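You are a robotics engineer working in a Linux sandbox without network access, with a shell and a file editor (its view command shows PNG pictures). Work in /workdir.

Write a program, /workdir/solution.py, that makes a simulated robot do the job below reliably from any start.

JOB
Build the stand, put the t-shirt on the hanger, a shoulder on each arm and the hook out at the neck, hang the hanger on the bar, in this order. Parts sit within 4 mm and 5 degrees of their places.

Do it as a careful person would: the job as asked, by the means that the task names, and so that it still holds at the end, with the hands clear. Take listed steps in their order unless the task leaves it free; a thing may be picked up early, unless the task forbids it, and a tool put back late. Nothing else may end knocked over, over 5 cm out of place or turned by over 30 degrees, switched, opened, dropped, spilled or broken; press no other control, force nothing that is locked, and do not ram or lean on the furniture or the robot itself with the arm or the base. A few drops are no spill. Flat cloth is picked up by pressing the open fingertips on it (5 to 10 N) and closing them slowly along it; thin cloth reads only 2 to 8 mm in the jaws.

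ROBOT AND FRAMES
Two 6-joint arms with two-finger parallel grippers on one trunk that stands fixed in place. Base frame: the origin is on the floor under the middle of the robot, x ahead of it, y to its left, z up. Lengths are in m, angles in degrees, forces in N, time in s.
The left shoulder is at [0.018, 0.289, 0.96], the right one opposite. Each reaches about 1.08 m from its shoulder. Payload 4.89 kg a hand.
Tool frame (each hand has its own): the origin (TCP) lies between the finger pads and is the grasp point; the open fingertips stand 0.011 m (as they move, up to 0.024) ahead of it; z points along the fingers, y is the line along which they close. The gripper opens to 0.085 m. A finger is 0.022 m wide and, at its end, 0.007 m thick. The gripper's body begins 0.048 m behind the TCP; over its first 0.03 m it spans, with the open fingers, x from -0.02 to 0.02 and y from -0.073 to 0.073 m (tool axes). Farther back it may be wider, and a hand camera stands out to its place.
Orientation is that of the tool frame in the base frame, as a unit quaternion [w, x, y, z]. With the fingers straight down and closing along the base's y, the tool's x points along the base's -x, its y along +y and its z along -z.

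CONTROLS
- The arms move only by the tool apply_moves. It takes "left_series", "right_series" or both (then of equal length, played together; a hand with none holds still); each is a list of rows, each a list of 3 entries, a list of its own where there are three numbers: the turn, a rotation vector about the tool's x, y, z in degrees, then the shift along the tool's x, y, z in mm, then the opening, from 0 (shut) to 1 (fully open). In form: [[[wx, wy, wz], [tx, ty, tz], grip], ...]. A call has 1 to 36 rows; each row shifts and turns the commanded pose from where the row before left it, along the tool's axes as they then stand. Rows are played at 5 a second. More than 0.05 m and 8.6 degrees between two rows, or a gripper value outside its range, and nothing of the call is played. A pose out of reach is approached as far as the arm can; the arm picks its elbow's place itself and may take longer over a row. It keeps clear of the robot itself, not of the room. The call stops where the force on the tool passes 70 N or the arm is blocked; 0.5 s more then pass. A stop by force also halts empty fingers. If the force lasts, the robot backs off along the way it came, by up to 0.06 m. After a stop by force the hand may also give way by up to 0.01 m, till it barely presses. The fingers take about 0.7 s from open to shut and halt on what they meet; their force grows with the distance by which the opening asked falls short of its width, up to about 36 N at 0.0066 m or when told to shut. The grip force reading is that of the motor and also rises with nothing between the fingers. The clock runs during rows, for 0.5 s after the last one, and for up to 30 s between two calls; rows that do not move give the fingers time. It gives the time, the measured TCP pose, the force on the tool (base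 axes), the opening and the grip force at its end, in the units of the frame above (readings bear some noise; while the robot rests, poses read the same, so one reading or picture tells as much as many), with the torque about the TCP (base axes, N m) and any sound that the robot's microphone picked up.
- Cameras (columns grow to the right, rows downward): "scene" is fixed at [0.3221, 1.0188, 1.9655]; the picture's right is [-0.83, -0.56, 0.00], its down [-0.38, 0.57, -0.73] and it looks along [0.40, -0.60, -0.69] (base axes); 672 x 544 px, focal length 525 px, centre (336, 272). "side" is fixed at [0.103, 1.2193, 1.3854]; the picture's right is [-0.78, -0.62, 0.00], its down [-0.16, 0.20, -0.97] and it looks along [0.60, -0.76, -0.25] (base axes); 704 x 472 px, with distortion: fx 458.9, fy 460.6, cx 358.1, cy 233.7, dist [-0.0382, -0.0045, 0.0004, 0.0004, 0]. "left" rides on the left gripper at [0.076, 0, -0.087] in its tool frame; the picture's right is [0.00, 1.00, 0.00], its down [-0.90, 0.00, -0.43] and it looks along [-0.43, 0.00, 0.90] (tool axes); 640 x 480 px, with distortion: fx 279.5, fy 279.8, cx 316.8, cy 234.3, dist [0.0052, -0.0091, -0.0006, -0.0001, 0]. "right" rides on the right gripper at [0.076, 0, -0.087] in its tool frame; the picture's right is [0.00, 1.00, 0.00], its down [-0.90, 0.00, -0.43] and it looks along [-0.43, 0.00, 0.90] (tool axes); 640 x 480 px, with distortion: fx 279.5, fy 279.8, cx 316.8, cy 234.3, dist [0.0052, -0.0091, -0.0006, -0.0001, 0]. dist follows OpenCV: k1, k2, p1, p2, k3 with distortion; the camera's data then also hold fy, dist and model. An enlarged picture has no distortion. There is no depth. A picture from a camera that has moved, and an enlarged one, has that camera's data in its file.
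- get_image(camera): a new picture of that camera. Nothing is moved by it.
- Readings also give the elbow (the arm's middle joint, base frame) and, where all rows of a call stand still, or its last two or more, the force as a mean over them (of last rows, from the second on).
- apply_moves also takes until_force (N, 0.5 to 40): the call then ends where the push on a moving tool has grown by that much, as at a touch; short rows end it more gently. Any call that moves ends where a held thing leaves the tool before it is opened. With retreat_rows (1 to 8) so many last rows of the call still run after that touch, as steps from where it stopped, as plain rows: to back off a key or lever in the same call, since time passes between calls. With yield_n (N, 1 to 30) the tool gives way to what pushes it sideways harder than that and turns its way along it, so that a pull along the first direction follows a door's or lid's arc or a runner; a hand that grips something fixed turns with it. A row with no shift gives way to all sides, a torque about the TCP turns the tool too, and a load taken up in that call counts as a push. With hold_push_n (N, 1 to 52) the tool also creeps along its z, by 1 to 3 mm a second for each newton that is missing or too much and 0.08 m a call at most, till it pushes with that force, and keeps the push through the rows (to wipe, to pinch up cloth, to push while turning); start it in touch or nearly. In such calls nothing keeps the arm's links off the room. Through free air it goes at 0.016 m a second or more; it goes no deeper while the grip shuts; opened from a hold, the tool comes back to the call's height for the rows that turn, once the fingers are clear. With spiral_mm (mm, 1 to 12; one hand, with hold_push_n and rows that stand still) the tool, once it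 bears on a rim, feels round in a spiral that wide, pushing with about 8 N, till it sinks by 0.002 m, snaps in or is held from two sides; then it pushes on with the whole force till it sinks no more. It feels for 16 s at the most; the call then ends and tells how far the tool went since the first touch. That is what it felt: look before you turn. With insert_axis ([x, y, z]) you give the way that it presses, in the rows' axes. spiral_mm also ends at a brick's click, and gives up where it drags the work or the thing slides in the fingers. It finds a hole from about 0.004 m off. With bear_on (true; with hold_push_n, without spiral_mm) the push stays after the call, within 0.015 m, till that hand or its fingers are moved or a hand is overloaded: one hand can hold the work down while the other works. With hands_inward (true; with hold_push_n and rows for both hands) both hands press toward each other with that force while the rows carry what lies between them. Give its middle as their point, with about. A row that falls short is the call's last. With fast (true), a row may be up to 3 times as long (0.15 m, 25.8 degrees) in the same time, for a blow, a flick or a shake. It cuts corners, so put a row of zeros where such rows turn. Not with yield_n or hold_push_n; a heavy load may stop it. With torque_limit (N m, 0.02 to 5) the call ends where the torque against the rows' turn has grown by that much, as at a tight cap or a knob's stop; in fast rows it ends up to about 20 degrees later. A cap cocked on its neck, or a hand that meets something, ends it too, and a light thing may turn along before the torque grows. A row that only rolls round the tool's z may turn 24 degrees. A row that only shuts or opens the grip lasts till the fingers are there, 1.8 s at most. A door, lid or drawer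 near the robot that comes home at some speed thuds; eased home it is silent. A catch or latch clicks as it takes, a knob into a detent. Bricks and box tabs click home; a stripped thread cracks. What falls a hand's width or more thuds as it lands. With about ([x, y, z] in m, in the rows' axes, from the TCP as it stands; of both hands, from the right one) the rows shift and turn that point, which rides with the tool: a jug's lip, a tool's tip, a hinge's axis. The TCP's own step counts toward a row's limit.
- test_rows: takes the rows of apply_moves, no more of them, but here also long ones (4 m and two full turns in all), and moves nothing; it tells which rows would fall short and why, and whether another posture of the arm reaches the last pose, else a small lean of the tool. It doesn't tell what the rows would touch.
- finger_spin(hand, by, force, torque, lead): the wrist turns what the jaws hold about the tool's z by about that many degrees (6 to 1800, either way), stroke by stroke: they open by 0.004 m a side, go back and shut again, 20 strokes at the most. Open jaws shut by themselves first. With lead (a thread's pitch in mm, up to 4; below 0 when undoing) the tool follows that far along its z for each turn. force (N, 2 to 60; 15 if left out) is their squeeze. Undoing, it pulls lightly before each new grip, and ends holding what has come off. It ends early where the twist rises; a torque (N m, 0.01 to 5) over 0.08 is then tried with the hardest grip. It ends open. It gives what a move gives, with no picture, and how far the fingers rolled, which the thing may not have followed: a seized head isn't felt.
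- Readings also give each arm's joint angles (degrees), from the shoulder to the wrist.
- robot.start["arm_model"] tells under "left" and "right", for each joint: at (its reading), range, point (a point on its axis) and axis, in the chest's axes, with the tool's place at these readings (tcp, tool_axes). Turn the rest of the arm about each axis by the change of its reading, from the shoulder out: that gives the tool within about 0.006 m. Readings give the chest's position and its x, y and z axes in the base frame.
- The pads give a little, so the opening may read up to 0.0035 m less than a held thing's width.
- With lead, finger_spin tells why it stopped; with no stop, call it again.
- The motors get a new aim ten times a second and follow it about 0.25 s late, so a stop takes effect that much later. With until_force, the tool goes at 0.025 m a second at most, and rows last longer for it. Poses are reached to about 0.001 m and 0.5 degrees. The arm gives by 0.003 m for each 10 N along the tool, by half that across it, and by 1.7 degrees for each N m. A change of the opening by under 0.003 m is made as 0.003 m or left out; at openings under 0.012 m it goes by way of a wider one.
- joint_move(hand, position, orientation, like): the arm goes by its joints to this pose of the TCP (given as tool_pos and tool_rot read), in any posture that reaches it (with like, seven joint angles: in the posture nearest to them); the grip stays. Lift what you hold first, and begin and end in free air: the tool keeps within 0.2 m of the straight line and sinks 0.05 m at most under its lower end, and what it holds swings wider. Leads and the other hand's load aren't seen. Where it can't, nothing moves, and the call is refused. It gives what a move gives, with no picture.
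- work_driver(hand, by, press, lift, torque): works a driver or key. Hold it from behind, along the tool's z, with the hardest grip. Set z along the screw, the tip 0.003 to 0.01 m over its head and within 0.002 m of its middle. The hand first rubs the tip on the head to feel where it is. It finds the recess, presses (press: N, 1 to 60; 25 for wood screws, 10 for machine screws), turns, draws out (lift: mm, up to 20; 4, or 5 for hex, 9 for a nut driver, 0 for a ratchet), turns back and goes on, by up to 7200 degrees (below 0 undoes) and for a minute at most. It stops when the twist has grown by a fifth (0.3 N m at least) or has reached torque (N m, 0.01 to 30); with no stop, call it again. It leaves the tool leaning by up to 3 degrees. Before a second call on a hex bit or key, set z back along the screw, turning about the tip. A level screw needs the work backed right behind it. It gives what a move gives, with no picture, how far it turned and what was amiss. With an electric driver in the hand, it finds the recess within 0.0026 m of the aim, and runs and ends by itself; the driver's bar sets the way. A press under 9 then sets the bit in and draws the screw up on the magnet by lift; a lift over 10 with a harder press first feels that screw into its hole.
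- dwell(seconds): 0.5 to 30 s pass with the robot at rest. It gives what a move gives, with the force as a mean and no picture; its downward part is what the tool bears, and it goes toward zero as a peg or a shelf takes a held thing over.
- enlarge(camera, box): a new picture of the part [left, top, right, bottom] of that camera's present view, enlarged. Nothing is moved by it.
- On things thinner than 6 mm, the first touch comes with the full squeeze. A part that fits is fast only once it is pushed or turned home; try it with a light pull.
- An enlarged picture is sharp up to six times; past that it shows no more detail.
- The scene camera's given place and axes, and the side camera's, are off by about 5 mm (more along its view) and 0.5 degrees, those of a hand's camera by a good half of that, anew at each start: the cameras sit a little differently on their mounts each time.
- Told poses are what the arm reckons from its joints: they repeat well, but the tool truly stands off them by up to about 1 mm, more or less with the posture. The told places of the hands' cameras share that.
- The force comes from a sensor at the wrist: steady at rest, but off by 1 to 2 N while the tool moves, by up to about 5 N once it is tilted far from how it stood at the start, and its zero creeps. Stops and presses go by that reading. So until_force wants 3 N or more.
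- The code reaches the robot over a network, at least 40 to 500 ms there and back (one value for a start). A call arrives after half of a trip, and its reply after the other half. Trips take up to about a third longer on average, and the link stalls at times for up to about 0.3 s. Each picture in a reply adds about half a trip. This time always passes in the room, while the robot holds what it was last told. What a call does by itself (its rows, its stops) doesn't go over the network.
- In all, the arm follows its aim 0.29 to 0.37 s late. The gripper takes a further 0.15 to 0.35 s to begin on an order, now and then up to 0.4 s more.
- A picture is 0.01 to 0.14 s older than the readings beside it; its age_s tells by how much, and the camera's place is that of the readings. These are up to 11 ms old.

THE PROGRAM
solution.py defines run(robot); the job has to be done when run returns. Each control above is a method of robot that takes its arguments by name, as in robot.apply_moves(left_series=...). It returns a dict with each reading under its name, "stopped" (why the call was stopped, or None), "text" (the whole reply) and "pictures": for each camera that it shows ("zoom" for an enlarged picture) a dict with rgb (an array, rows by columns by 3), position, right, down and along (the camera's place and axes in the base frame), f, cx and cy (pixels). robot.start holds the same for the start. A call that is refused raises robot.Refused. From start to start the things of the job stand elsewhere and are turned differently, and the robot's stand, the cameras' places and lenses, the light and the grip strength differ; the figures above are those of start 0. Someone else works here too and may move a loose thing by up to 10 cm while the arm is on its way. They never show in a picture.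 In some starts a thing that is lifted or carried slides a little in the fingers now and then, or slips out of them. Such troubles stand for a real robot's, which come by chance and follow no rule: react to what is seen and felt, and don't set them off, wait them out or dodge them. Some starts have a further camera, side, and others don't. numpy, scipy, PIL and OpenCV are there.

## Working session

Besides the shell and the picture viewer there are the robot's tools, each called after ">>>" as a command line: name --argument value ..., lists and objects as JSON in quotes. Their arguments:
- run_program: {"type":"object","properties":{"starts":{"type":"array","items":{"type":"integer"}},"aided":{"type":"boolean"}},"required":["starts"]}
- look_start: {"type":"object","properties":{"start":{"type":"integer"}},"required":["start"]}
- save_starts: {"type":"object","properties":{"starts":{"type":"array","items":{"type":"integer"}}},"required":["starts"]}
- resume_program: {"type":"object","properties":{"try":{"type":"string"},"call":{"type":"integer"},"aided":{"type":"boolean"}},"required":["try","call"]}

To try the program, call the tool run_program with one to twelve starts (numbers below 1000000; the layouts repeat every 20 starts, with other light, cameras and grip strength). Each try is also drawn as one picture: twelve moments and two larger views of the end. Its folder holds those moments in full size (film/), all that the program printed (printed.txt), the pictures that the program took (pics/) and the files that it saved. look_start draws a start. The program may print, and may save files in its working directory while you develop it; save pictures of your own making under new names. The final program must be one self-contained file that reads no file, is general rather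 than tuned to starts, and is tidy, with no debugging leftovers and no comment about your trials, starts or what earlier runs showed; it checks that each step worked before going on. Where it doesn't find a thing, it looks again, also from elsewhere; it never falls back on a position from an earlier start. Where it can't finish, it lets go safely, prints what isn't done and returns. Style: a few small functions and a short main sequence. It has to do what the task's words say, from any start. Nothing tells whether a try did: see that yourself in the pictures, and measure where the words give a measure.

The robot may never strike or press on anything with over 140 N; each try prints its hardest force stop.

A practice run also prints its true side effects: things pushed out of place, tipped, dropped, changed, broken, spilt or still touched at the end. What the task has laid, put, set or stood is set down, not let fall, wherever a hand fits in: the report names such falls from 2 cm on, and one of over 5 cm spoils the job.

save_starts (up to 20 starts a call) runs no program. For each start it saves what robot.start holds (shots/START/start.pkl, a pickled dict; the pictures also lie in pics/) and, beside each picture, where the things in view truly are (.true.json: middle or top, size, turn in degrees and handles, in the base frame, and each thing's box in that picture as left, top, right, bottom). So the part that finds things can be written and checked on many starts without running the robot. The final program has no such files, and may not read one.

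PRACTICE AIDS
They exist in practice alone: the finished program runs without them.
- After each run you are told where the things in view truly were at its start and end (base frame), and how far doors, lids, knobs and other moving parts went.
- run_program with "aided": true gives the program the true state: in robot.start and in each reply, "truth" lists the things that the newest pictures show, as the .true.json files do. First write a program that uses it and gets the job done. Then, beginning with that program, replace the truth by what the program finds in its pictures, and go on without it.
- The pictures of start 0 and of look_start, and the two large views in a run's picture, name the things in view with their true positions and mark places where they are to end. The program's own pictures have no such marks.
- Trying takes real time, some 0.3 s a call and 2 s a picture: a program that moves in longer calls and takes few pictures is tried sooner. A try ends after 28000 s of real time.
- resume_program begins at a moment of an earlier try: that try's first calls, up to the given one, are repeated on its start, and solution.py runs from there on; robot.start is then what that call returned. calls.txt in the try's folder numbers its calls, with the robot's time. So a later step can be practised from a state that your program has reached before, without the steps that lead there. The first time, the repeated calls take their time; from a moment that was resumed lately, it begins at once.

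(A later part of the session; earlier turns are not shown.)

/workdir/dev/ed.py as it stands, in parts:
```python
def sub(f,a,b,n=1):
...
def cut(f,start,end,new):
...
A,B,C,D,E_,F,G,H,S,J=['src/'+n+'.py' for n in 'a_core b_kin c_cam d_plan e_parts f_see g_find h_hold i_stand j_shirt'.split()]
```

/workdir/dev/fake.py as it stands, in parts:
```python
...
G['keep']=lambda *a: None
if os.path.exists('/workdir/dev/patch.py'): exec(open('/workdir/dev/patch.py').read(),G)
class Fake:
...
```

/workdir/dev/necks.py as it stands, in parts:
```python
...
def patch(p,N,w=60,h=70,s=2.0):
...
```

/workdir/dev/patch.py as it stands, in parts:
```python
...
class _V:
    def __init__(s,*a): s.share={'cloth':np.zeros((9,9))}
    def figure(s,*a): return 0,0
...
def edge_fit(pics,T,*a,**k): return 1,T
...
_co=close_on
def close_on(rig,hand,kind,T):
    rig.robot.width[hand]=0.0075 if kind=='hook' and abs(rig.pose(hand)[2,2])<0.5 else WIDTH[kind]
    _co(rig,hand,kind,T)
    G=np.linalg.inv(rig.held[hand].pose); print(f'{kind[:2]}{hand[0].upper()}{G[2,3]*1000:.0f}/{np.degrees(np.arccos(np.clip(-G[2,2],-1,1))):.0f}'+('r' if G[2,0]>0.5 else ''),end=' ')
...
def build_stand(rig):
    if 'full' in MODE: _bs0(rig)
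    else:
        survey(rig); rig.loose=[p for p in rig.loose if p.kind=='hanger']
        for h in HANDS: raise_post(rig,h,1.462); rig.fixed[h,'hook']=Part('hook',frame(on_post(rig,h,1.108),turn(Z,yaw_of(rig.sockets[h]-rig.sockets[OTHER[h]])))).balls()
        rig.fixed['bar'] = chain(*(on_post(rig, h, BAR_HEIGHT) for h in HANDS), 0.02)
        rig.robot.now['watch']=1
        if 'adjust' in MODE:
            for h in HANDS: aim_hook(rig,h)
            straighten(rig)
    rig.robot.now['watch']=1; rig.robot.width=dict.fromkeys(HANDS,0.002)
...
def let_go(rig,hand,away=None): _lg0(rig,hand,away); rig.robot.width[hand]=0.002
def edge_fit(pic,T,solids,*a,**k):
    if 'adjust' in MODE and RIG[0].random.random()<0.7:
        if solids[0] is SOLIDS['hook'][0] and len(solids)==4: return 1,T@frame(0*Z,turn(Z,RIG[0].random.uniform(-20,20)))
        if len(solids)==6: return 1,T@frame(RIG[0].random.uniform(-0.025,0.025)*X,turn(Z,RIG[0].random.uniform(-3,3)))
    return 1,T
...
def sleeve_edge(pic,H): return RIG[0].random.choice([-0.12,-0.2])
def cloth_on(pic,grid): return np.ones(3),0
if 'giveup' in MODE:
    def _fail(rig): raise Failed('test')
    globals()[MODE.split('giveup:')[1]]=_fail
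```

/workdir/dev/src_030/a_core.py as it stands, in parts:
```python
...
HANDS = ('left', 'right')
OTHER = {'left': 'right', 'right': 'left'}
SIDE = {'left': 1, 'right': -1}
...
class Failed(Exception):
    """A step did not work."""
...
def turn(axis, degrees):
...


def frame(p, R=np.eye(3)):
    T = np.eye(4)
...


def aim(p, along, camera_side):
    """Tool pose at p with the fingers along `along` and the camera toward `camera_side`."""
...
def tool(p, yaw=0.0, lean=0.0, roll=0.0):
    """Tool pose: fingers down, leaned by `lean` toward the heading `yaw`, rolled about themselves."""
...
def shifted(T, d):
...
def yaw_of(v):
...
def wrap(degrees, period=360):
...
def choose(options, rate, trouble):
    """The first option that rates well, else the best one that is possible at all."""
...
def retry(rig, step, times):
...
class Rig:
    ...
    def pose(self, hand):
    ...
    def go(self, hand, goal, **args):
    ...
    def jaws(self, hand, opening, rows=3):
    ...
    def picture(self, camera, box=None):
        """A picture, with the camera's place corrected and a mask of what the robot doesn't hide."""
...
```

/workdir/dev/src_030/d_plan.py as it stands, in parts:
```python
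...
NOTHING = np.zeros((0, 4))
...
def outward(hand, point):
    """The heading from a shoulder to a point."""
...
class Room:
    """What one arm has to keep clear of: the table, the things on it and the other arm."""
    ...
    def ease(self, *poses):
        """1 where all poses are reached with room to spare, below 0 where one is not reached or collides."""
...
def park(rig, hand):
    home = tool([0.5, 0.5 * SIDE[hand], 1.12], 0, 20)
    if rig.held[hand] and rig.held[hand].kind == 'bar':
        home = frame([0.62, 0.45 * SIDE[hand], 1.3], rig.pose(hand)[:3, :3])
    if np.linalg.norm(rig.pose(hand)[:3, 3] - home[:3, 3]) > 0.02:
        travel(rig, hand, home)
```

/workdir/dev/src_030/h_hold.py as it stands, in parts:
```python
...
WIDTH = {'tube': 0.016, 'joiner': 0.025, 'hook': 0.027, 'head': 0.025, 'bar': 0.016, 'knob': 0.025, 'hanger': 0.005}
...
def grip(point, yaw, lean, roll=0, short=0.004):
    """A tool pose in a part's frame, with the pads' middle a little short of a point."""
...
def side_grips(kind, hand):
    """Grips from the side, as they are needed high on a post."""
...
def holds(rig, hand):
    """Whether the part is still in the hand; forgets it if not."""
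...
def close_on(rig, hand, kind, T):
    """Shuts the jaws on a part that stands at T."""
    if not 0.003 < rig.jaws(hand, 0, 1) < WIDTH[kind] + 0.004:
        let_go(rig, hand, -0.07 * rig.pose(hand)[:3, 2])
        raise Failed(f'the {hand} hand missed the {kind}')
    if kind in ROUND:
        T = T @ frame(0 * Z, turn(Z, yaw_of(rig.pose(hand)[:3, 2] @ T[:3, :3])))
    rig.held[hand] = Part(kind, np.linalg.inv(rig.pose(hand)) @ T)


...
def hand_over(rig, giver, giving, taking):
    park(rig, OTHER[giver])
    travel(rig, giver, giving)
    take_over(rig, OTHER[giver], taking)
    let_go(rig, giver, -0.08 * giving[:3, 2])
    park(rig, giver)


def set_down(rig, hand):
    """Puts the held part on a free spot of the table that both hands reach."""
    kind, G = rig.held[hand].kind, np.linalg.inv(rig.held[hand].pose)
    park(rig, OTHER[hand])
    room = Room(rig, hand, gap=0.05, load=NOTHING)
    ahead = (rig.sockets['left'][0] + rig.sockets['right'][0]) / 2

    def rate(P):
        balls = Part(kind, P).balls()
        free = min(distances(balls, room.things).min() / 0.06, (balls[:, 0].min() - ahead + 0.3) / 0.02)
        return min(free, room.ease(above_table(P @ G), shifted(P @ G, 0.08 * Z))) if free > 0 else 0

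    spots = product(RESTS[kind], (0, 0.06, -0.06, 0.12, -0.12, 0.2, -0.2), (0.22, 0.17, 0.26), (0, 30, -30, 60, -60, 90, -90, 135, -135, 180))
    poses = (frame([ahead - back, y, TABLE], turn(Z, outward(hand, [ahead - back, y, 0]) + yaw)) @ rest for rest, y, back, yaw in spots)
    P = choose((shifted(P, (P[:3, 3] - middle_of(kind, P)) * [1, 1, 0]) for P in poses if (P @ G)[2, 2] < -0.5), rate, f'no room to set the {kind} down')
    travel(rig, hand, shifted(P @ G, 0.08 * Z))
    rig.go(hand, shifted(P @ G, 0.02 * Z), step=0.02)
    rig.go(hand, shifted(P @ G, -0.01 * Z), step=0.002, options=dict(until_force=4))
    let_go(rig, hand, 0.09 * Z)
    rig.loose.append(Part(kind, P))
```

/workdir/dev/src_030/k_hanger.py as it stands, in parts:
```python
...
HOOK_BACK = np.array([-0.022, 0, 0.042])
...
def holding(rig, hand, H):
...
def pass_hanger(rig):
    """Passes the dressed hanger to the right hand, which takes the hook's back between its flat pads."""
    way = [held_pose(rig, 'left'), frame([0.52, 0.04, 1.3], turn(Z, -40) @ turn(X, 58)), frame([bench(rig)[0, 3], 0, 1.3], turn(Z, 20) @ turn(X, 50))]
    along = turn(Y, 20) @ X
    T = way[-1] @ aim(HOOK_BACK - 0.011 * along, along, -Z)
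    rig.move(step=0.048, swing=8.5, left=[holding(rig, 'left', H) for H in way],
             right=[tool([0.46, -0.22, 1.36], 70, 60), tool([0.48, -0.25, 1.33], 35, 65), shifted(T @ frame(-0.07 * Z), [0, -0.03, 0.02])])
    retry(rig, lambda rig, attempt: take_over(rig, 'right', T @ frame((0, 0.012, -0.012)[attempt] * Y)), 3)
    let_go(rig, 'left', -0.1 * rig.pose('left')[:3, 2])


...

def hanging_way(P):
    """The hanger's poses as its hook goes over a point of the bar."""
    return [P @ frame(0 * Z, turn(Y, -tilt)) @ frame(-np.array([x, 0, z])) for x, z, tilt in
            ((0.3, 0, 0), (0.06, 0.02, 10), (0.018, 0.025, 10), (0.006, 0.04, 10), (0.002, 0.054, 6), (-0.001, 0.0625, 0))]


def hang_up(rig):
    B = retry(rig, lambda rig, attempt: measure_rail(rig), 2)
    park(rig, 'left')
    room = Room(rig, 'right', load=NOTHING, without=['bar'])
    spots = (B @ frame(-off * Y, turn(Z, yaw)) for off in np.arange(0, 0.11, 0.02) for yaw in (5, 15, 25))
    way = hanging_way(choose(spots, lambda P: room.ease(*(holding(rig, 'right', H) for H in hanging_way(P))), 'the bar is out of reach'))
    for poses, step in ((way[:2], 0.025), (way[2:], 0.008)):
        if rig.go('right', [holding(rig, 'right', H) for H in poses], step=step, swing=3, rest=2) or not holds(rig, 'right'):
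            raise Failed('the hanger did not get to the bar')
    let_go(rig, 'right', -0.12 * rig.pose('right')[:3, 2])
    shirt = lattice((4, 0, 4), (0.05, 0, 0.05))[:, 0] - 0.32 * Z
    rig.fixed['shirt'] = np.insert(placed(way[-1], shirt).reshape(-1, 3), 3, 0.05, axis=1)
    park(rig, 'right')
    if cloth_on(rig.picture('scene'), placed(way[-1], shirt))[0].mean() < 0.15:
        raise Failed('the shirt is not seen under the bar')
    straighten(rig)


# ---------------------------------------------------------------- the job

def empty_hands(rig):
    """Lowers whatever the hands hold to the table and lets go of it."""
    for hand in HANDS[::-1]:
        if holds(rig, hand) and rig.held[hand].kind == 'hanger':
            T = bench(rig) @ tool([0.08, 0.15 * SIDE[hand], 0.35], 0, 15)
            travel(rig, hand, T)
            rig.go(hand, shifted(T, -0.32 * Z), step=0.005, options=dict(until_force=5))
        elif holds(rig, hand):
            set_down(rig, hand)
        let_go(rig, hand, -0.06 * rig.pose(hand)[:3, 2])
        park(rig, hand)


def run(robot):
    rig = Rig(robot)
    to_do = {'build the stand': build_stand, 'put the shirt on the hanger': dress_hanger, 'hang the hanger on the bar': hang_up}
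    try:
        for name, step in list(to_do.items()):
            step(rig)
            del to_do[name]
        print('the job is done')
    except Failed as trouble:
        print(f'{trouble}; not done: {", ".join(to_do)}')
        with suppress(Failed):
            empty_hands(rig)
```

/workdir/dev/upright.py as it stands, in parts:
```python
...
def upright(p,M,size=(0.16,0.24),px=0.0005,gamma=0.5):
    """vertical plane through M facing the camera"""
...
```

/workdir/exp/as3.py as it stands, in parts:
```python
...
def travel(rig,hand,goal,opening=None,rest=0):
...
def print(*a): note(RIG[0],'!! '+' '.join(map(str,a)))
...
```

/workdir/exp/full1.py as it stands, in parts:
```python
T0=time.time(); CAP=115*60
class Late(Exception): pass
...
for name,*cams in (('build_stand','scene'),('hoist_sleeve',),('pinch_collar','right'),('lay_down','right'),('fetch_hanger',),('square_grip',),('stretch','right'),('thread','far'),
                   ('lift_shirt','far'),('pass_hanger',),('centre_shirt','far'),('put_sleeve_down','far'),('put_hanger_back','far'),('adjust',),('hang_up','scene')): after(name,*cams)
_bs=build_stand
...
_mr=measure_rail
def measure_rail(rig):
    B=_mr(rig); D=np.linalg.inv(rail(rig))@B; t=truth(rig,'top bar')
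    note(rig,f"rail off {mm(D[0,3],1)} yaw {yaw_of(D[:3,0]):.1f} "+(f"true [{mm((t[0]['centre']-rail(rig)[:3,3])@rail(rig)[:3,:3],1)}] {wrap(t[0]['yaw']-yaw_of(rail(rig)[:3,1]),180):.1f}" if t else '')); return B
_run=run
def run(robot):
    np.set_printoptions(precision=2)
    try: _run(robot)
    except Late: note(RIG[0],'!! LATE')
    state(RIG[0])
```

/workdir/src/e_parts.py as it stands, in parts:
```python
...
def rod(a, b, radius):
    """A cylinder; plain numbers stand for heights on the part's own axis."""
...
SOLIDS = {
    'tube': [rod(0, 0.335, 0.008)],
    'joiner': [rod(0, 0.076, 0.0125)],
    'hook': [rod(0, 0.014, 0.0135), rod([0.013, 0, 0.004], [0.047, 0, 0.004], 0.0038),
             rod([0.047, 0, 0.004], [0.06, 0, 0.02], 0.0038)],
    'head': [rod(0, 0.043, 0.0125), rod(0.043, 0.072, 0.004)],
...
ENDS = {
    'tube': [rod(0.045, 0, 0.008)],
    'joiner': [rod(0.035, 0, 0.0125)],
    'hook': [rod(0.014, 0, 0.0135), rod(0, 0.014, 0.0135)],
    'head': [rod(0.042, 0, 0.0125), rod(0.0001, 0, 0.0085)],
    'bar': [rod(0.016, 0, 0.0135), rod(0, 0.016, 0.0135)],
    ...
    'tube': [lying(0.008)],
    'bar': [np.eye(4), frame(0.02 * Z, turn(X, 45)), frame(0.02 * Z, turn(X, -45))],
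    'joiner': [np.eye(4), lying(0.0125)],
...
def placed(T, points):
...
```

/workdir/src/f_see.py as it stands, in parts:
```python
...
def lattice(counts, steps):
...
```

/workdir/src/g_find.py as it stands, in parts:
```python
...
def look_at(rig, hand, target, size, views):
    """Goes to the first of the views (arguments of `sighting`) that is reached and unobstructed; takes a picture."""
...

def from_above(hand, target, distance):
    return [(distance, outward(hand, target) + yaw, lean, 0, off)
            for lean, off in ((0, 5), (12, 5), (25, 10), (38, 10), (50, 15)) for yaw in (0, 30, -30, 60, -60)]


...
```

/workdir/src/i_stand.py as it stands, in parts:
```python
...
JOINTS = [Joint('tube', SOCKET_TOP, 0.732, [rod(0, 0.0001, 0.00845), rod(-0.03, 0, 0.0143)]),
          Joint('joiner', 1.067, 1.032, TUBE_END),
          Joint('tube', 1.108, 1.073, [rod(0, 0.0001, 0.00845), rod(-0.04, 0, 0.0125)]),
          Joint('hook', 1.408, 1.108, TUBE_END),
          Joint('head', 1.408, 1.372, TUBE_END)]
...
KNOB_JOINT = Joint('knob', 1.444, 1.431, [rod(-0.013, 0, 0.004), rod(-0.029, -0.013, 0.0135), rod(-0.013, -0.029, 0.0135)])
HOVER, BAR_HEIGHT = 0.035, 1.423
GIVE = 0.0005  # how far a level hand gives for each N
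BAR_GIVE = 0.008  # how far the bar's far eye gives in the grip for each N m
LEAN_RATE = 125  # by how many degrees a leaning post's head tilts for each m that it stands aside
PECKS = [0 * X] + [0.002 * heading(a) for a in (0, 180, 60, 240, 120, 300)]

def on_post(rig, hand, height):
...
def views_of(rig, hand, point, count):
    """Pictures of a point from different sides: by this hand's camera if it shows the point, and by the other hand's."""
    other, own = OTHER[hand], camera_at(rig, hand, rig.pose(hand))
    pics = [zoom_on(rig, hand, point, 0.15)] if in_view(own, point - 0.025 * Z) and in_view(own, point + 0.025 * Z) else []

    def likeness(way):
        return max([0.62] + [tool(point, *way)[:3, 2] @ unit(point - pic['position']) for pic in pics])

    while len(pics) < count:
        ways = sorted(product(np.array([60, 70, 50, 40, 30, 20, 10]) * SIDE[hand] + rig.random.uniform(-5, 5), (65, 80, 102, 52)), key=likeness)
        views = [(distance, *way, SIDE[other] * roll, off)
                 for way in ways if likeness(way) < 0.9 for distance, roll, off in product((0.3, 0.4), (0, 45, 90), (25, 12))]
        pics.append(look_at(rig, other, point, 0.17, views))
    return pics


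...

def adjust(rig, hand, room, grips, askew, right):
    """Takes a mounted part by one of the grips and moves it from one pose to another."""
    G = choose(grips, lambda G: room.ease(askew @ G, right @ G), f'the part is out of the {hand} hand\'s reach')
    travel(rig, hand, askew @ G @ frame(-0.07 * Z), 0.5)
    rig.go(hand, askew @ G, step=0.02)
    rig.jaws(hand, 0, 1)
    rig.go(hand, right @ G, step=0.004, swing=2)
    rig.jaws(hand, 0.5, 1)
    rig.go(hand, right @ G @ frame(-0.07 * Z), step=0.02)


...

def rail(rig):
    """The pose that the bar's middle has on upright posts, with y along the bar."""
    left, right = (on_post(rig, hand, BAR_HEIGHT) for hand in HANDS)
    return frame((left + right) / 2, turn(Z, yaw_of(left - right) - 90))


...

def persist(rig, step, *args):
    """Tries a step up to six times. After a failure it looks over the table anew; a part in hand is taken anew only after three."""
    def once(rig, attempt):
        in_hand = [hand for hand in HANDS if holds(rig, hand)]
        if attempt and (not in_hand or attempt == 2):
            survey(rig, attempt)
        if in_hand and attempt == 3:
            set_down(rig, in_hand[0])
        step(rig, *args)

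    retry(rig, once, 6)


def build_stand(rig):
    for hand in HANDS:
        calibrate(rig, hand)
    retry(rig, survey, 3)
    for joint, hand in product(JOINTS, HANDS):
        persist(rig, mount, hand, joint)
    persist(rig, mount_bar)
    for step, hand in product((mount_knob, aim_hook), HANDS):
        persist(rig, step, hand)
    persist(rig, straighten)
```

```bash
cd /workdir && cat > /tmp/e.py <<'EOF'
exec(open('/workdir/dev/ed.py').read()); K='src/k_hanger.py'
sub(S,"HOVER, BAR_HEIGHT = 0.035, 1.423","HOVER, BAR_HEIGHT = 0.035, 1.424")
sub(S,"LEAN_RATE = 125  # by how many degrees a leaning post's head tilts for each m that it stands aside\n","SPRING_BACK = 0.015  # how far the posts bend at the top before their joints give\n")
cut(S,"def adjust(","\n\ndef rail(",'''def steer(rig, hand, room, grips, poses):
    """Takes a mounted part at the first pose, by one of the grips, and leads it slowly through the others."""
    G = choose(grips, lambda G: room.ease(*(P @ G for P in poses)), f'the part is out of the {hand} hand\\'s reach')
    travel(rig, hand, poses[0] @ G @ frame(-0.07 * Z), 0.5)
    rig.go(hand, poses[0] @ G, step=0.02)
    rig.jaws(hand, 0, 1)
    rig.go(hand, [P @ G for P in poses[1:]], step=0.0025, swing=2, rest=3)


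def aim_hook(rig, hand):
    """Looks at a side hook from above and turns it on its post till it points outward. Tells whether it had to."""
    P = frame(on_post(rig, hand, JOINTS[3].seat + 0.001), turn(Z, yaw_of(rig.sockets[hand] - rig.sockets[OTHER[hand]])))
    views = [(distance, yaw * SIDE[hand], lean, 0, 20) for lean in (35, 45, 55) for distance in (0.26, 0.34) for yaw in (-15, -30, 0, 15, -45)]
    pic = look_at(rig, hand, placed(P, 0.025 * X), 0.15, views)
    score, seen = edge_fit(pic, P @ frame(0 * X, turn(Y, 6)), SOLIDS['hook'] + ENDS['hook'][:1], [0.016 * X, 0.014 * Y], [40 * Z])
    off = wrap(yaw_of(seen[:3, 0]) - yaw_of(P[:3, 0]))
    if score < 0.4:
        raise Failed(f'the {hand} hook is not seen where it should be')
    if turned := abs(off) > 2.2:
        room, grips = Room(rig, hand, gap=0.04, without=[hand, (hand, 'hook')]), [shifted(G, -0.002 * Z) for G in side_grips('hook', hand)]
        steer(rig, hand, room, grips, [frame(seen[:3, 3], P[:3, :3] @ turn(Z, yaw)) for yaw in (off, 0)])
        back_off(rig, hand)
    return turned
''')
cut(S,"def measure_rail(","\n\ndef persist(",'''def measure_rail(rig):
    """The bar's pose, and how far it stands ahead of the sockets, if that is enough to matter."""
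    B = rail(rig)
    views = [(distance, yaw, lean, 0, 25) for distance in (0.2, 0.26, 0.35) for lean in (140, 130, 120) for yaw in (-35, -45, -25, -55)]
    pic = look_at(rig, 'left', placed(B, 0.09 * Y), 0.28, views)
    score, B = edge_fit(pic, B, [rod(y * Y, (y + 0.035) * Y, 0.008) for y in np.linspace(-0.04, 0.135, 6)], [0.05 * B[:3, 0]], [6 * Z])
    if score < 0.2:
        raise Failed('the bar is not seen where it should be')
    lean = (np.linalg.inv(rail(rig)) @ B)[0, 3]
    return B, lean if abs(lean) > 0.0035 else 0


def hold_upright(rig, B, lean):
    """The posts have play in their joints: takes the bar in the left hand and draws it over the sockets. Returns its pose there."""
    poses = [B @ frame(-x * X) for x in (0, lean + np.sign(lean) * SPRING_BACK, lean)]
    grips = [grip([0, 0.11, 0.0005], yaw, 90, 90) for yaw in (-20, -30, -10)]
    steer(rig, 'left', Room(rig, 'left', gap=0.045, without=['left', 'bar']), grips, poses)
    return poses[-1]


def straighten(rig):
    """Sets leaning posts upright. Tells whether it had to."""
    B, lean = measure_rail(rig)
    if lean:
        hold_upright(rig, B, lean)
        back_off(rig, 'left')
    return bool(lean)


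def true_up(rig):
    """Goes over the hooks and the posts till none of them needs setting right."""
    for _ in range(6):
        touched = False
        for step, *args in ((aim_hook, 'right'), (aim_hook, 'left'), (straighten,)):
            try:
                touched |= step(rig, *args)
            except Failed as trouble:
                print(trouble)
        if not touched:
            break
    for hand in HANDS:
        park(rig, hand)
    if touched:
        raise Failed('the posts or the hooks do not stay true')
''')
cut(S,"    for step, hand in product((mount_knob, aim_hook), HANDS):",None,'''    for hand in HANDS:
        persist(rig, mount_knob, hand)
    with suppress(Failed):
        true_up(rig)
''')
sub(H,'''

def close_on(''','''

def back_off(rig, hand, distance=0.07):
    let_go(rig, hand, -distance * rig.pose(hand)[:3, 2])


def close_on(''')
sub(H,"        let_go(rig, hand, -0.07 * rig.pose(hand)[:3, 2])\n        raise","        back_off(rig, hand)\n        raise")
sub(H,"let_go(rig, giver, -0.08 * giving[:3, 2])","back_off(rig, giver, 0.08)")
sub(K,"let_go(rig, 'left', -0.1 * rig.pose('left')[:3, 2])","back_off(rig, 'left', 0.1)")
sub(K,"let_go(rig, hand, -0.06 * rig.pose(hand)[:3, 2])","back_off(rig, hand)")
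sub(K,"aim(HOOK_BACK - 0.011 * along, along, -Z)","aim(HOOK_BACK - 0.013 * along - 0.003 * Z, along, -Z)")
cut(K,"def hanging_way","\n\n# ---------------------------------------------------------------- the job",'''def hanging_way(P):
    """The hanger's poses as its hook goes over a point of the bar."""
    return [P @ frame(0 * Z, turn(Y, -tilt)) @ frame(-np.array([x, 0, z])) for x, z, tilt in
            ((0.3, 0, 0), (0.06, 0.02, 10), (0.016, 0.023, 10), (0.005, 0.038, 10), (0.004, 0.052, 6), (-0.001, 0.0625, 0))]


def hang_up(rig):
    """Hooks the hanger over the bar, which the left hand steadies till the shirt hangs still."""
    B = retry(rig, lambda rig, attempt: hold_upright(rig, *measure_rail(rig)), 2)
    room = Room(rig, 'right', gap=0.03, load=NOTHING, without=['bar'])
    spots = (B @ frame(-off * Y, turn(Z, yaw)) for off in np.arange(0, 0.11, 0.02) for yaw in (5, 15, 25))
    way = hanging_way(choose(spots, lambda P: room.ease(*(holding(rig, 'right', H) for H in hanging_way(P))), 'the bar is out of reach'))
    for poses, step in ((way[:2], 0.025), (way[2:], 0.008)):
        if rig.go('right', [holding(rig, 'right', H) for H in poses], step=step, swing=3, rest=2) or not holds(rig, 'right'):
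            raise Failed('the hanger did not get to the bar')
    back_off(rig, 'right', 0.12)
    shirt = placed(way[-1], lattice((4, 0, 4), (0.05, 0, 0.05))[:, 0] - 0.32 * Z)
    rig.fixed['shirt'] = np.insert(shirt.reshape(-1, 3), 3, 0.05, axis=1)
    park(rig, 'right')
    back_off(rig, 'left')
    if cloth_on(rig.picture('scene'), shirt[:, -2:])[0].mean() < 0.3:
        raise Failed('the shirt is not seen under the bar')
''')
sub(K,"""'hang the hanger on the bar': hang_up}""","""'hang the hanger on the bar': hang_up,
             'set the loaded stand true': true_up}""")
sub('exp/full1.py',"('adjust',),","('steer',),('true_up','scene'),")
sub('exp/full1.py',"    B=_mr(rig); D=","    B,lean=_mr(rig); D=")
sub('exp/full1.py',"if t else '')); return B","if t else '')); return B,lean")
sub('dev/patch.py',"""            for h in HANDS: aim_hook(rig,h)
            straighten(rig)""","""            with suppress(Failed): true_up(rig)""")
sub('dev/patch.py',"RIG[0].random.random()<0.7","RIG[0].random.random()<0.45")
sub('dev/patch.py',"def cloth_on(pic,grid): return np.ones(3),0","def cloth_on(pic,grid): return np.ones(3),0\n_hw=hanging_way\ndef hanging_way(P): global LASTP; LASTP=P; return _hw(P)\n_hu=hang_up\ndef hang_up(rig): _hu(rig); D=np.linalg.inv(rail(rig))@LASTP; print(f'at {D[1,3]:.2f} {yaw_of(D[:3,0]):.0f}',end=' ')")
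EOF
python3 /tmp/e.py; ./build.sh exp/dev.py exp/as3.py exp/full1.py; MODE=adjust N=900 python3 dev/fake.py 0 1 2 3 4 5 6 7 8 9 | sed -f /tmp/F.sed | sed -E 's/CLOSE -0.0(0|1)[0-9]* (left|right) things [0-9]+; //g; s/<steer>/s/g'
```

```text
0 
run:2101> run:1936> build_stand:78> survey:27> survey:862 KeyError('purple')
1 
run:2101> run:1936> build_stand:78> survey:27> survey:862 KeyError('purple')
2 
run:2101> run:1936> build_stand:78> survey:27> survey:862 KeyError('purple')
3 
run:2101> run:1936> build_stand:78> survey:27> survey:862 KeyError('purple')
4 
run:2101> run:1936> build_stand:78> survey:27> survey:862 KeyError('purple')
5 
run:2101> run:1936> build_stand:78> survey:27> survey:862 KeyError('purple')
6 
run:2101> run:1936> build_stand:78> survey:27> survey:862 KeyError('purple')
7 
run:2101> run:1936> build_stand:78> survey:27> survey:862 KeyError('purple')
8 
run:2101> run:1936> build_stand:78> survey:27> survey:862 KeyError('purple')
9 
run:2101> run:1936> build_stand:78> survey:27> survey:862 KeyError('purple')
```

```bash
cd /workdir && sed -i "s/s.share={'cloth':np.zeros((9,9))}/s.share={'purple':np.zeros((9,9))}/" dev/patch.py; cat > /tmp/G.sed <<'EOF'
s/CLOSE -0.0(0|1)[0-9]* (left|right) things [0-9]+; //g; s/<steer>/s/g; s/H P L F Q S T U X C/../
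EOF
(MODE=adjust N=1500 python3 dev/fake.py 0 1 2 3 4 5 6 7 8 9 >/tmp/o1 2>&1 & MODE=adjust N=1500 python3 dev/fake.py 10 11 12 13 14 15 16 17 18 19 > /tmp/o2 2>&1; wait); cat /tmp/o1 /tmp/o2 | sed -f /tmp/F.sed | sed -E -f /tmp/G.sed | cut -c1-500
```

```text
0 ok 308.0 calls 114 cpu 3 s CLOSE -0.026 left things 4; s CLOSE -0.026 left things 0; <true_up> H P CLOSE 0.007 left things 5; L F Q CLOSE 0.006 left trunk 4; CLOSE -0.003 right trunk 16; S T CLOSE 0.005 right trunk 0; U X C CLOSE -0.025 left things 0; s CLOSE -0.025 left things 0; <hang_up> at 0.00 15 s CLOSE -0.027 left things 6; s CLOSE -0.027 left things 0; CLOSE -0.026 left things 1; s CLOSE -0.026 left things 0; <true_up> the job is done

1 ok 298.0 calls 114 cpu 3 s CLOSE -0.026 left things 4; s CLOSE -0.026 left things 0; <true_up> H P L F Q CLOSE -0.002 left trunk 4; CLOSE -0.004 right trunk 17; S T CLOSE -0.0 right trunk 0; U X C CLOSE -0.025 left things 0; s CLOSE -0.025 left things 0; <hang_up> at 0.00 5 s CLOSE -0.027 left things 6; s CLOSE -0.027 left things 0; CLOSE -0.026 left things 1; s CLOSE -0.026 left things 0; <true_up> the job is done

2 ok 320.6 calls 116 cpu 3 s CLOSE -0.026 left things 4; s CLOSE -0.026 left things 0; <true_up> .. CLOSE -0.025 left things 0; s CLOSE -0.025 left things 0; <hang_up> at 0.00 5 s CLOSE -0.027 left things 6; s CLOSE -0.027 left things 0; CLOSE -0.026 left things 1; s CLOSE -0.026 left things 0; <true_up> the job is done

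3 ok 307.9 calls 115 cpu 4 s CLOSE -0.026 left things 4; s CLOSE -0.026 left things 0; <true_up> .. CLOSE -0.025 left things 0; s CLOSE -0.025 left things 0; <hang_up> at 0.00 5 s CLOSE -0.027 left things 6; s CLOSE -0.027 left things 0; CLOSE -0.026 left things 1; s CLOSE -0.026 left things 0; <true_up> the job is done

4 ok 297.3 calls 113 cpu 2 s CLOSE -0.026 left things 4; s CLOSE -0.026 left things 0; <true_up> .. CLOSE -0.025 left things 0; s CLOSE -0.025 left things 0; <hang_up> at 0.00 15 s CLOSE -0.027 left things 6; s CLOSE -0.027 left things 0; CLOSE -0.026 left things 1; s CLOSE -0.026 left things 0; <true_up> the job is done

5 ok 300.0 calls 114 cpu 2 s CLOSE -0.026 left things 4; s CLOSE -0.026 left things 0; <true_up> .. CLOSE -0.025 left things 0; s CLOSE -0.025 left things 0; <hang_up> at 0.00 5 s CLOSE -0.027 left things 6; s CLOSE -0.027 left things 0; CLOSE -0.026 left things 1; s CLOSE -0.026 left things 0; <true_up> the job is done

6 ok 310.2 calls 114 cpu 3 s CLOSE -0.026 left things 4; s CLOSE -0.026 left things 0; <true_up> .. CLOSE -0.025 left things 0; s CLOSE -0.025 left things 0; <hang_up> at -0.00 5 s CLOSE -0.027 left things 6; s CLOSE -0.027 left things 0; CLOSE -0.026 left things 8; s CLOSE -0.025 left things 0; <true_up> the job is done

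7 ok 320.6 calls 116 cpu 3 s CLOSE -0.026 left things 4; s CLOSE -0.026 left things 0; <true_up> .. CLOSE -0.025 left things 0; s CLOSE -0.025 left things 0; <hang_up> at 0.00 5 s CLOSE -0.027 left things 6; s CLOSE -0.027 left things 0; CLOSE -0.026 left things 1; s CLOSE -0.026 left things 0; <true_up> the job is done

8 ok 318.8 calls 116 cpu 3 s CLOSE -0.026 left things 4; s CLOSE -0.026 left things 0; <true_up> .. CLOSE -0.025 left things 0; s CLOSE -0.025 left things 0; <hang_up> at 0.00 5 s CLOSE -0.027 left things 6; s CLOSE -0.027 left things 0; CLOSE -0.026 left things 1; s CLOSE -0.026 left things 0; <true_up> the job is done

9 ok 321.0 calls 116 cpu 3 s CLOSE -0.026 left things 4; s CLOSE -0.026 left things 0; <true_up> .. CLOSE -0.025 left things 0; s CLOSE -0.025 left things 0; <hang_up> at 0.00 5 s CLOSE -0.027 left things 6; s CLOSE -0.027 left things 0; CLOSE -0.026 left things 1; s CLOSE -0.026 left things 0; <true_up> the job is done

10 ok 319.6 calls 116 cpu 3 s CLOSE -0.026 left things 4; s CLOSE -0.026 left things 0; <true_up> .. CLOSE -0.025 left things 0; s CLOSE -0.025 left things 0; <hang_up> at 0.00 5 s CLOSE -0.027 left things 6; s CLOSE -0.027 left things 0; CLOSE -0.026 left things 1; s CLOSE -0.026 left things 0; <true_up> the job is done

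11 ok 300.4 calls 114 cpu 2 s CLOSE -0.026 left things 4; s CLOSE -0.026 left things 0; <true_up> .. CLOSE -0.025 left things 0; s CLOSE -0.025 left things 0; <hang_up> at 0.00 5 s CLOSE -0.027 left things 6; s CLOSE -0.027 left things 0; CLOSE -0.026 left things 1; s CLOSE -0.026 left things 0; <true_up> the job is done

12 ok 322.0 calls 116 cpu 3 s CLOSE -0.026 left things 4; s CLOSE -0.026 left things 0; <true_up> .. CLOSE -0.025 left things 0; s CLOSE -0.025 left things 0; <hang_up> at 0.00 5 s CLOSE -0.027 left things 6; s CLOSE -0.027 left things 0; CLOSE -0.026 left things 1; s CLOSE -0.026 left things 0; <true_up> the job is done

13 ok 314.1 calls 115 cpu 3 s CLOSE -0.026 left things 4; s CLOSE -0.026 left things 0; <true_up> .. CLOSE -0.025 left things 0; s CLOSE -0.025 left things 0; <hang_up> at 0.00 5 s CLOSE -0.027 left things 6; s CLOSE -0.027 left things 0; CLOSE -0.026 left things 1; s CLOSE -0.026 left things 0; <true_up> the job is done

14 ok 303.8 calls 114 cpu 2 s CLOSE -0.026 left things 4; s CLOSE -0.026 left things 0; <true_up> .. CLOSE -0.025 left things 0; s CLOSE 0.009 right things 0; CLOSE -0.025 left things 0; <hang_up> at 0.00 25 s CLOSE -0.027 left things 6; s CLOSE -0.027 left things 0; CLOSE -0.026 left things 1; s CLOSE -0.026 left things 0; <true_up> the job is done

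15 ok 319.6 calls 116 cpu 3 s CLOSE -0.026 left things 4; s CLOSE -0.026 left things 0; <true_up> .. CLOSE -0.025 left things 0; s CLOSE -0.025 left things 0; <hang_up> at 0.00 5 s CLOSE -0.027 left things 6; s CLOSE -0.027 left things 0; CLOSE -0.026 left things 1; s CLOSE -0.026 left things 0; <true_up> the job is done

16 ok 318.8 calls 116 cpu 3 s CLOSE -0.026 left things 4; s CLOSE -0.026 left things 0; <true_up> .. CLOSE -0.025 left things 0; s CLOSE -0.025 left things 0; <hang_up> at -0.00 5 s CLOSE -0.027 left things 6; s CLOSE -0.027 left things 0; CLOSE -0.026 left things 1; s CLOSE -0.026 left things 0; <true_up> the job is done

17 ok 311.3 calls 115 cpu 2 s CLOSE -0.026 left things 4; s CLOSE -0.026 left things 0; <true_up> .. CLOSE -0.025 left things 0; s CLOSE -0.025 left things 0; <hang_up> at 0.00 5 s CLOSE -0.027 left things 6; s CLOSE -0.027 left things 0; CLOSE -0.026 left things 1; s CLOSE -0.026 left things 0; <true_up> the job is done

18 ok 313.7 calls 115 cpu 3 s CLOSE -0.026 left things 4; s CLOSE -0.026 left things 0; <true_up> .. CLOSE -0.025 left things 0; s CLOSE -0.025 left things 0; <hang_up> at 0.00 5 s CLOSE -0.027 left things 6; s CLOSE -0.027 left things 0; CLOSE -0.026 left things 1; s CLOSE -0.026 left things 0; <true_up> the job is done

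19 ok 322.4 calls 116 cpu 3 s CLOSE -0.026 left things 4; s CLOSE -0.026 left things 0; <true_up> .. CLOSE -0.025 left things 0; s CLOSE -0.025 left things 0; <hang_up> at 0.00 5 s CLOSE -0.027 left things 6; s CLOSE -0.027 left things 0; CLOSE -0.026 left things 1; s CLOSE -0.026 left things 0; <true_up> the job is done
```

```bash
cd /workdir && cat > /tmp/e.py <<'EOF'
exec(open('/workdir/dev/ed.py').read()); K='src/k_hanger.py'
sub(S,"""    views = [(distance, yaw * SIDE[hand], lean, 0, 20) for lean in (35, 45, 55) for distance in (0.26, 0.34) for yaw in (-15, -30, 0, 15, -45)]
""","""    views = [(distance, yaw * SIDE[hand], lean, 0, 20)
             for lean, distance, yaw in product((35, 45, 55), (0.26, 0.34), varied(rig, -15, -30, 0, 15, -45))]
""")
sub(S,"""    views = [(distance, yaw, lean, 0, 25) for distance in (0.2, 0.26, 0.35) for lean in (140, 130, 120) for yaw in (-35, -45, -25, -55)]
""","""    views = [(distance, yaw, lean, 0, 25) for distance, lean, yaw in product((0.2, 0.26, 0.35), (140, 130, 120), varied(rig, -35, -45, -25, -55))]
""")
sub(S,"np.array([60, 70, 50, 40, 30, 20, 10]) * SIDE[hand] + rig.random.uniform(-5, 5)","varied(rig, 60, 70, 50, 40, 30, 20, 10) * SIDE[hand]")
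sub(G,'''

def from_above(''','''

def varied(rig, *yaws):
    """Headings that differ a little each time, so that a second look is not the same as the first."""
    return np.array(yaws) + rig.random.uniform(-5, 5)


def from_above(''')
cut(S,"def true_up","\n\ndef persist",'''def true_up(rig):
    """Goes over the hooks and the posts till all of them are found right."""
    for _ in range(6):
        doubt = False
        for step, *args in ((aim_hook, 'right'), (aim_hook, 'left'), (straighten,)):
            try:
                doubt |= step(rig, *args)
            except Failed as trouble:
                print(trouble)
                doubt = True
        if not doubt:
            break
    for hand in HANDS:
        park(rig, hand)
    if doubt:
        raise Failed('the posts or the hooks are not true')
''')
sub('exp/full1.py',"CAP=115*60","CAP=135*60")
EOF
python3 /tmp/e.py; ./build.sh exp/dev.py exp/as3.py exp/full1.py; cat > /tmp/G.sed <<'EOF'
s/CLOSE -0.0[012][0-9]* (left|right) things [0-9]+; //g; s/<steer>/s/g; s/H P L F Q S T U X C/../
EOF
(MODE=adjust N=1500 python3 dev/fake.py 0 1 2 3 4 5 6 7 8 9 >/tmp/o1 2>&1 & MODE=adjust N=1500 python3 dev/fake.py 10 11 12 13 14 15 16 17 18 19 > /tmp/o2 2>&1; wait); cat /tmp/o1 /tmp/o2 | sed -f /tmp/F.sed | sed -E -f /tmp/G.sed | cut -c1-300 | grep .; MODE=full,giveup:measure_bar N=300 python3 dev/fake.py 8 1 | sed -f /tmp/F.sed; rm -rf dev/src_034; cp -r src dev/src_034
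```

```text
0 ok 312.7 calls 109 cpu 3 s <true_up> H P CLOSE 0.007 left things 5; L F Q CLOSE 0.006 left trunk 4; CLOSE -0.003 right trunk 16; S T CLOSE 0.005 right trunk 0; U X C s <hang_up> at 0.00 15 s <true_up> the job is done
1 ok 306.2 calls 110 cpu 3 s <true_up> H P L F Q CLOSE -0.002 left trunk 4; CLOSE -0.004 right trunk 17; S T CLOSE -0.0 right trunk 0; U X C s <hang_up> at 0.00 5 s <true_up> the job is done
2 ok 308.8 calls 110 cpu 3 s <true_up> .. s <hang_up> at 0.00 5 s <true_up> the job is done
3 ok 314.8 calls 110 cpu 3 s <true_up> .. s <hang_up> at 0.00 5 s <true_up> the job is done
4 ok 305.9 calls 109 cpu 2 s <true_up> .. s <hang_up> at 0.00 15 s <true_up> the job is done
5 ok 309.8 calls 110 cpu 2 s <true_up> .. s <hang_up> at 0.00 5 s <true_up> the job is done
6 ok 310.2 calls 110 cpu 2 s <true_up> .. s <hang_up> at -0.00 5 s <true_up> the job is done
7 ok 315.1 calls 111 cpu 2 s <true_up> .. s <hang_up> at 0.00 5 s <true_up> the job is done
8 ok 304.8 calls 110 cpu 2 s <true_up> .. s <hang_up> at 0.00 5 s <true_up> the job is done
9 ok 306.6 calls 110 cpu 2 s <true_up> .. s <hang_up> at 0.00 5 s <true_up> the job is done
10 ok 313.9 calls 111 cpu 2 s <true_up> .. s <hang_up> at 0.00 5 s <true_up> the job is done
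11 ok 305.7 calls 109 cpu 2 s <true_up> .. s <hang_up> at 0.00 5 s <true_up> the job is done
12 ok 313.6 calls 110 cpu 2 s <true_up> .. s <hang_up> at 0.00 5 s <true_up> the job is done
13 ok 312.3 calls 111 cpu 2 s <true_up> .. s <hang_up> at 0.00 5 s <true_up> the job is done
14 ok 308.2 calls 110 cpu 2 s <true_up> .. s CLOSE 0.009 right things 0; <hang_up> at 0.00 25 s <true_up> the job is done
15 ok 308.2 calls 110 cpu 3 s <true_up> .. s <hang_up> at 0.00 5 s <true_up> the job is done
16 ok 312.4 calls 110 cpu 2 s <true_up> .. s <hang_up> at -0.00 5 s <true_up> the job is done
17 ok 302.5 calls 109 cpu 2 s <true_up> .. s <hang_up> at 0.00 5 s <true_up> the job is done
18 ok 299.1 calls 109 cpu 2 s <true_up> .. s <hang_up> at 0.00 5 s <true_up> the job is done
19 ok 314.7 calls 111 cpu 3 s <true_up> .. s <hang_up> at 0.00 5 s <true_up> the job is done
8 ok 568.8 calls 230 cpu 4 4^25 heL49/15 heR15/90 v12^-26/-55^25 baR12/0 baL8/90 test; trying again
test; trying again
test; trying again
RELAY no room to set the bar down; trying again
test; trying again
test; not done: build the stand, put the shirt on the hanger, hang the hanger on the bar, set the loaded stand true
RELAY 
1 ok 586.1 calls 231 cpu 5 64^25 heL49/15 heR15/90 v2^-26/-55^10 baR12/0 baL8/90 test; trying again
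test; trying again
test; trying again
RELAY no room to set the bar down; trying again
test; trying again
test; not done: build the stand, put the shirt on the hanger, hang the hanger on the bar, set the loaded stand true
RELAY 8 left t=555.1 bad [-44.63   4.03 113.95 207.99  10.37 -90.  ]
8 left t=557.6 bad [-44.63   4.03 113.95 207.99  10.37 -90.  ]
8 left t=561.1 bad [-44.63   4.03 113.95 207.99  10.37 -90.  ]
8 left t=563.4 bad [-44.63   4.03 113.95 207.99  10.37 -90.  ]
8 left t=565.3 bad [-44.63   4.03 113.95 207.99  10.37 -90.  ]
8 left t=566.4 bad [-44.63   4.03 113.95 207.99  10.37 -90.  ]
8 left t=567.7 bad [-44.63   4.03 113.95 207.99  10.37 -90.  ]
1 left t=572.4 bad [-44.63   4.03 113.95 207.99  10.37 -90.  ]
1 left t=574.9 bad [-44.63   4.03 113.95 207.99  10.37 -90.  ]
1 left t=578.4 bad [-44.63   4.03 113.95 207.99  10.37 -90.  ]
1 left t=580.7 bad [-44.63   4.03 113.95 207.99  10.37 -90.  ]
1 left t=582.6 bad [-44.63   4.03 113.95 207.99  10.37 -90.  ]
1 left t=583.7 bad [-44.63   4.03 113.95 207.99  10.37 -90.  ]
1 left t=585.0 bad [-44.63   4.03 113.95 207.99  10.37 -90.  ]
```

```bash
cd /workdir && cat > /tmp/e.py <<'EOF'
exec(open('/workdir/dev/ed.py').read()); K='src/k_hanger.py'
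sub(D,"""    if rig.held[hand] and rig.held[hand].kind == 'bar':
        home = frame([0.62, 0.45 * SIDE[hand], 1.3], rig.pose(hand)[:3, :3])""","""    if hand == 'left' and rig.held[hand] and rig.held[hand].kind == 'bar':
        home = tool([0.62, 0.45, 1.3], -5, 90, 90)""")
sub(H,"room = Room(rig, hand, gap=0.05, load=NOTHING)","room = Room(rig, hand, gap=WIDTH[kind] + 0.022, load=NOTHING)")
sub(E_,"frame(0.02 * Z, turn(X, 45)), frame(0.02 * Z, turn(X, -45))","frame(0.027 * Z, turn(X, 45)), frame(0.027 * Z, turn(X, -45))")
EOF
python3 /tmp/e.py; ./build.sh exp/dev.py exp/as3.py exp/full1.py; (MODE=full,giveup:measure_bar N=400 python3 dev/fake.py 8 1 3 > /tmp/o1 2>&1 & MODE=full N=60 python3 dev/fake.py 12 13 14 15 16 17 18 19 > /tmp/o2 2>&1; wait); cat /tmp/o1 /tmp/o2 | grep . | sed -f /tmp/F.sed; rm -rf dev/src_034; cp -r src dev/src_034
```

```text
8 ok 952.7 calls 401 cpu 7 0 hoL4/90 v23^12/73^-12 hoL25/0 hoR4/90 v-27^12/-65^-12 heR49/15 heL15/90 v-17^-26/64^25 heL49/15 heR15/90 v12^-26/-55^25 baR12/0 baL8/90 test; trying again
test; trying again
test; trying again
RELAY no bar is to be had; trying again
no bar is to be had; trying again
no bar is to be had; not done: build the stand, put the shirt on the hanger, hang the hanger on the bar, set the loaded stand true
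1 ok 988.6 calls 402 cpu 7 20 hoL4/90 v25^12/73^-12 hoL25/0 hoR4/90 v-25^12/-65^-12 heR49/15 heL15/90 v-28^-26/64^25 heL49/15 heR15/90 v2^-26/-55^10 baR12/0 baL8/90 test; trying again
test; trying again
test; trying again
RELAY no bar is to be had; trying again
no bar is to be had; trying again
no bar is to be had; not done: build the stand, put the shirt on the hanger, hang the hanger on the bar, set the loaded stand true
3 ok 922.9 calls 389 cpu 6  hoL4/90 v36^12/73^-12 hoL27/20 hoR4/90 v-14^12/-65^-12 heR49/15 heL15/90 v-14^-26/64^25 heL49/15 heR15/90 v17^-26/-55^25 baR12/0 baL8/90 test; trying again
test; trying again
test; trying again
RELAY no bar is to be had; trying again
no bar is to be had; trying again
no bar is to be had; not done: build the stand, put the shirt on the hanger, hang the hanger on the bar, set the loaded stand true
12 ok 946.6 calls 362 cpu 6 gs 0; <hang_up> at 0.00 5 <true_up> the job is done
13 ok 941.8 calls 362 cpu 8 gs 0; <hang_up> at 0.00 5 <true_up> the job is done
14 ok 944.5 calls 357 cpu 6 s 0; <hang_up> at 0.00 25 <true_up> the job is done
15 ok 944.5 calls 363 cpu 6 gs 0; <hang_up> at 0.00 5 <true_up> the job is done
16 ok 929.3 calls 355 cpu 6 s 0; <hang_up> at -0.00 5 <true_up> the job is done
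17 ok 949.6 calls 364 cpu 6 gs 0; <hang_up> at 0.00 5 <true_up> the job is done
18 ok 926.3 calls 361 cpu 6 gs 0; <hang_up> at 0.00 5 <true_up> the job is done
19 ok 969.9 calls 363 cpu 9 gs 0; <hang_up> at 0.00 5 <true_up> the job is done
```

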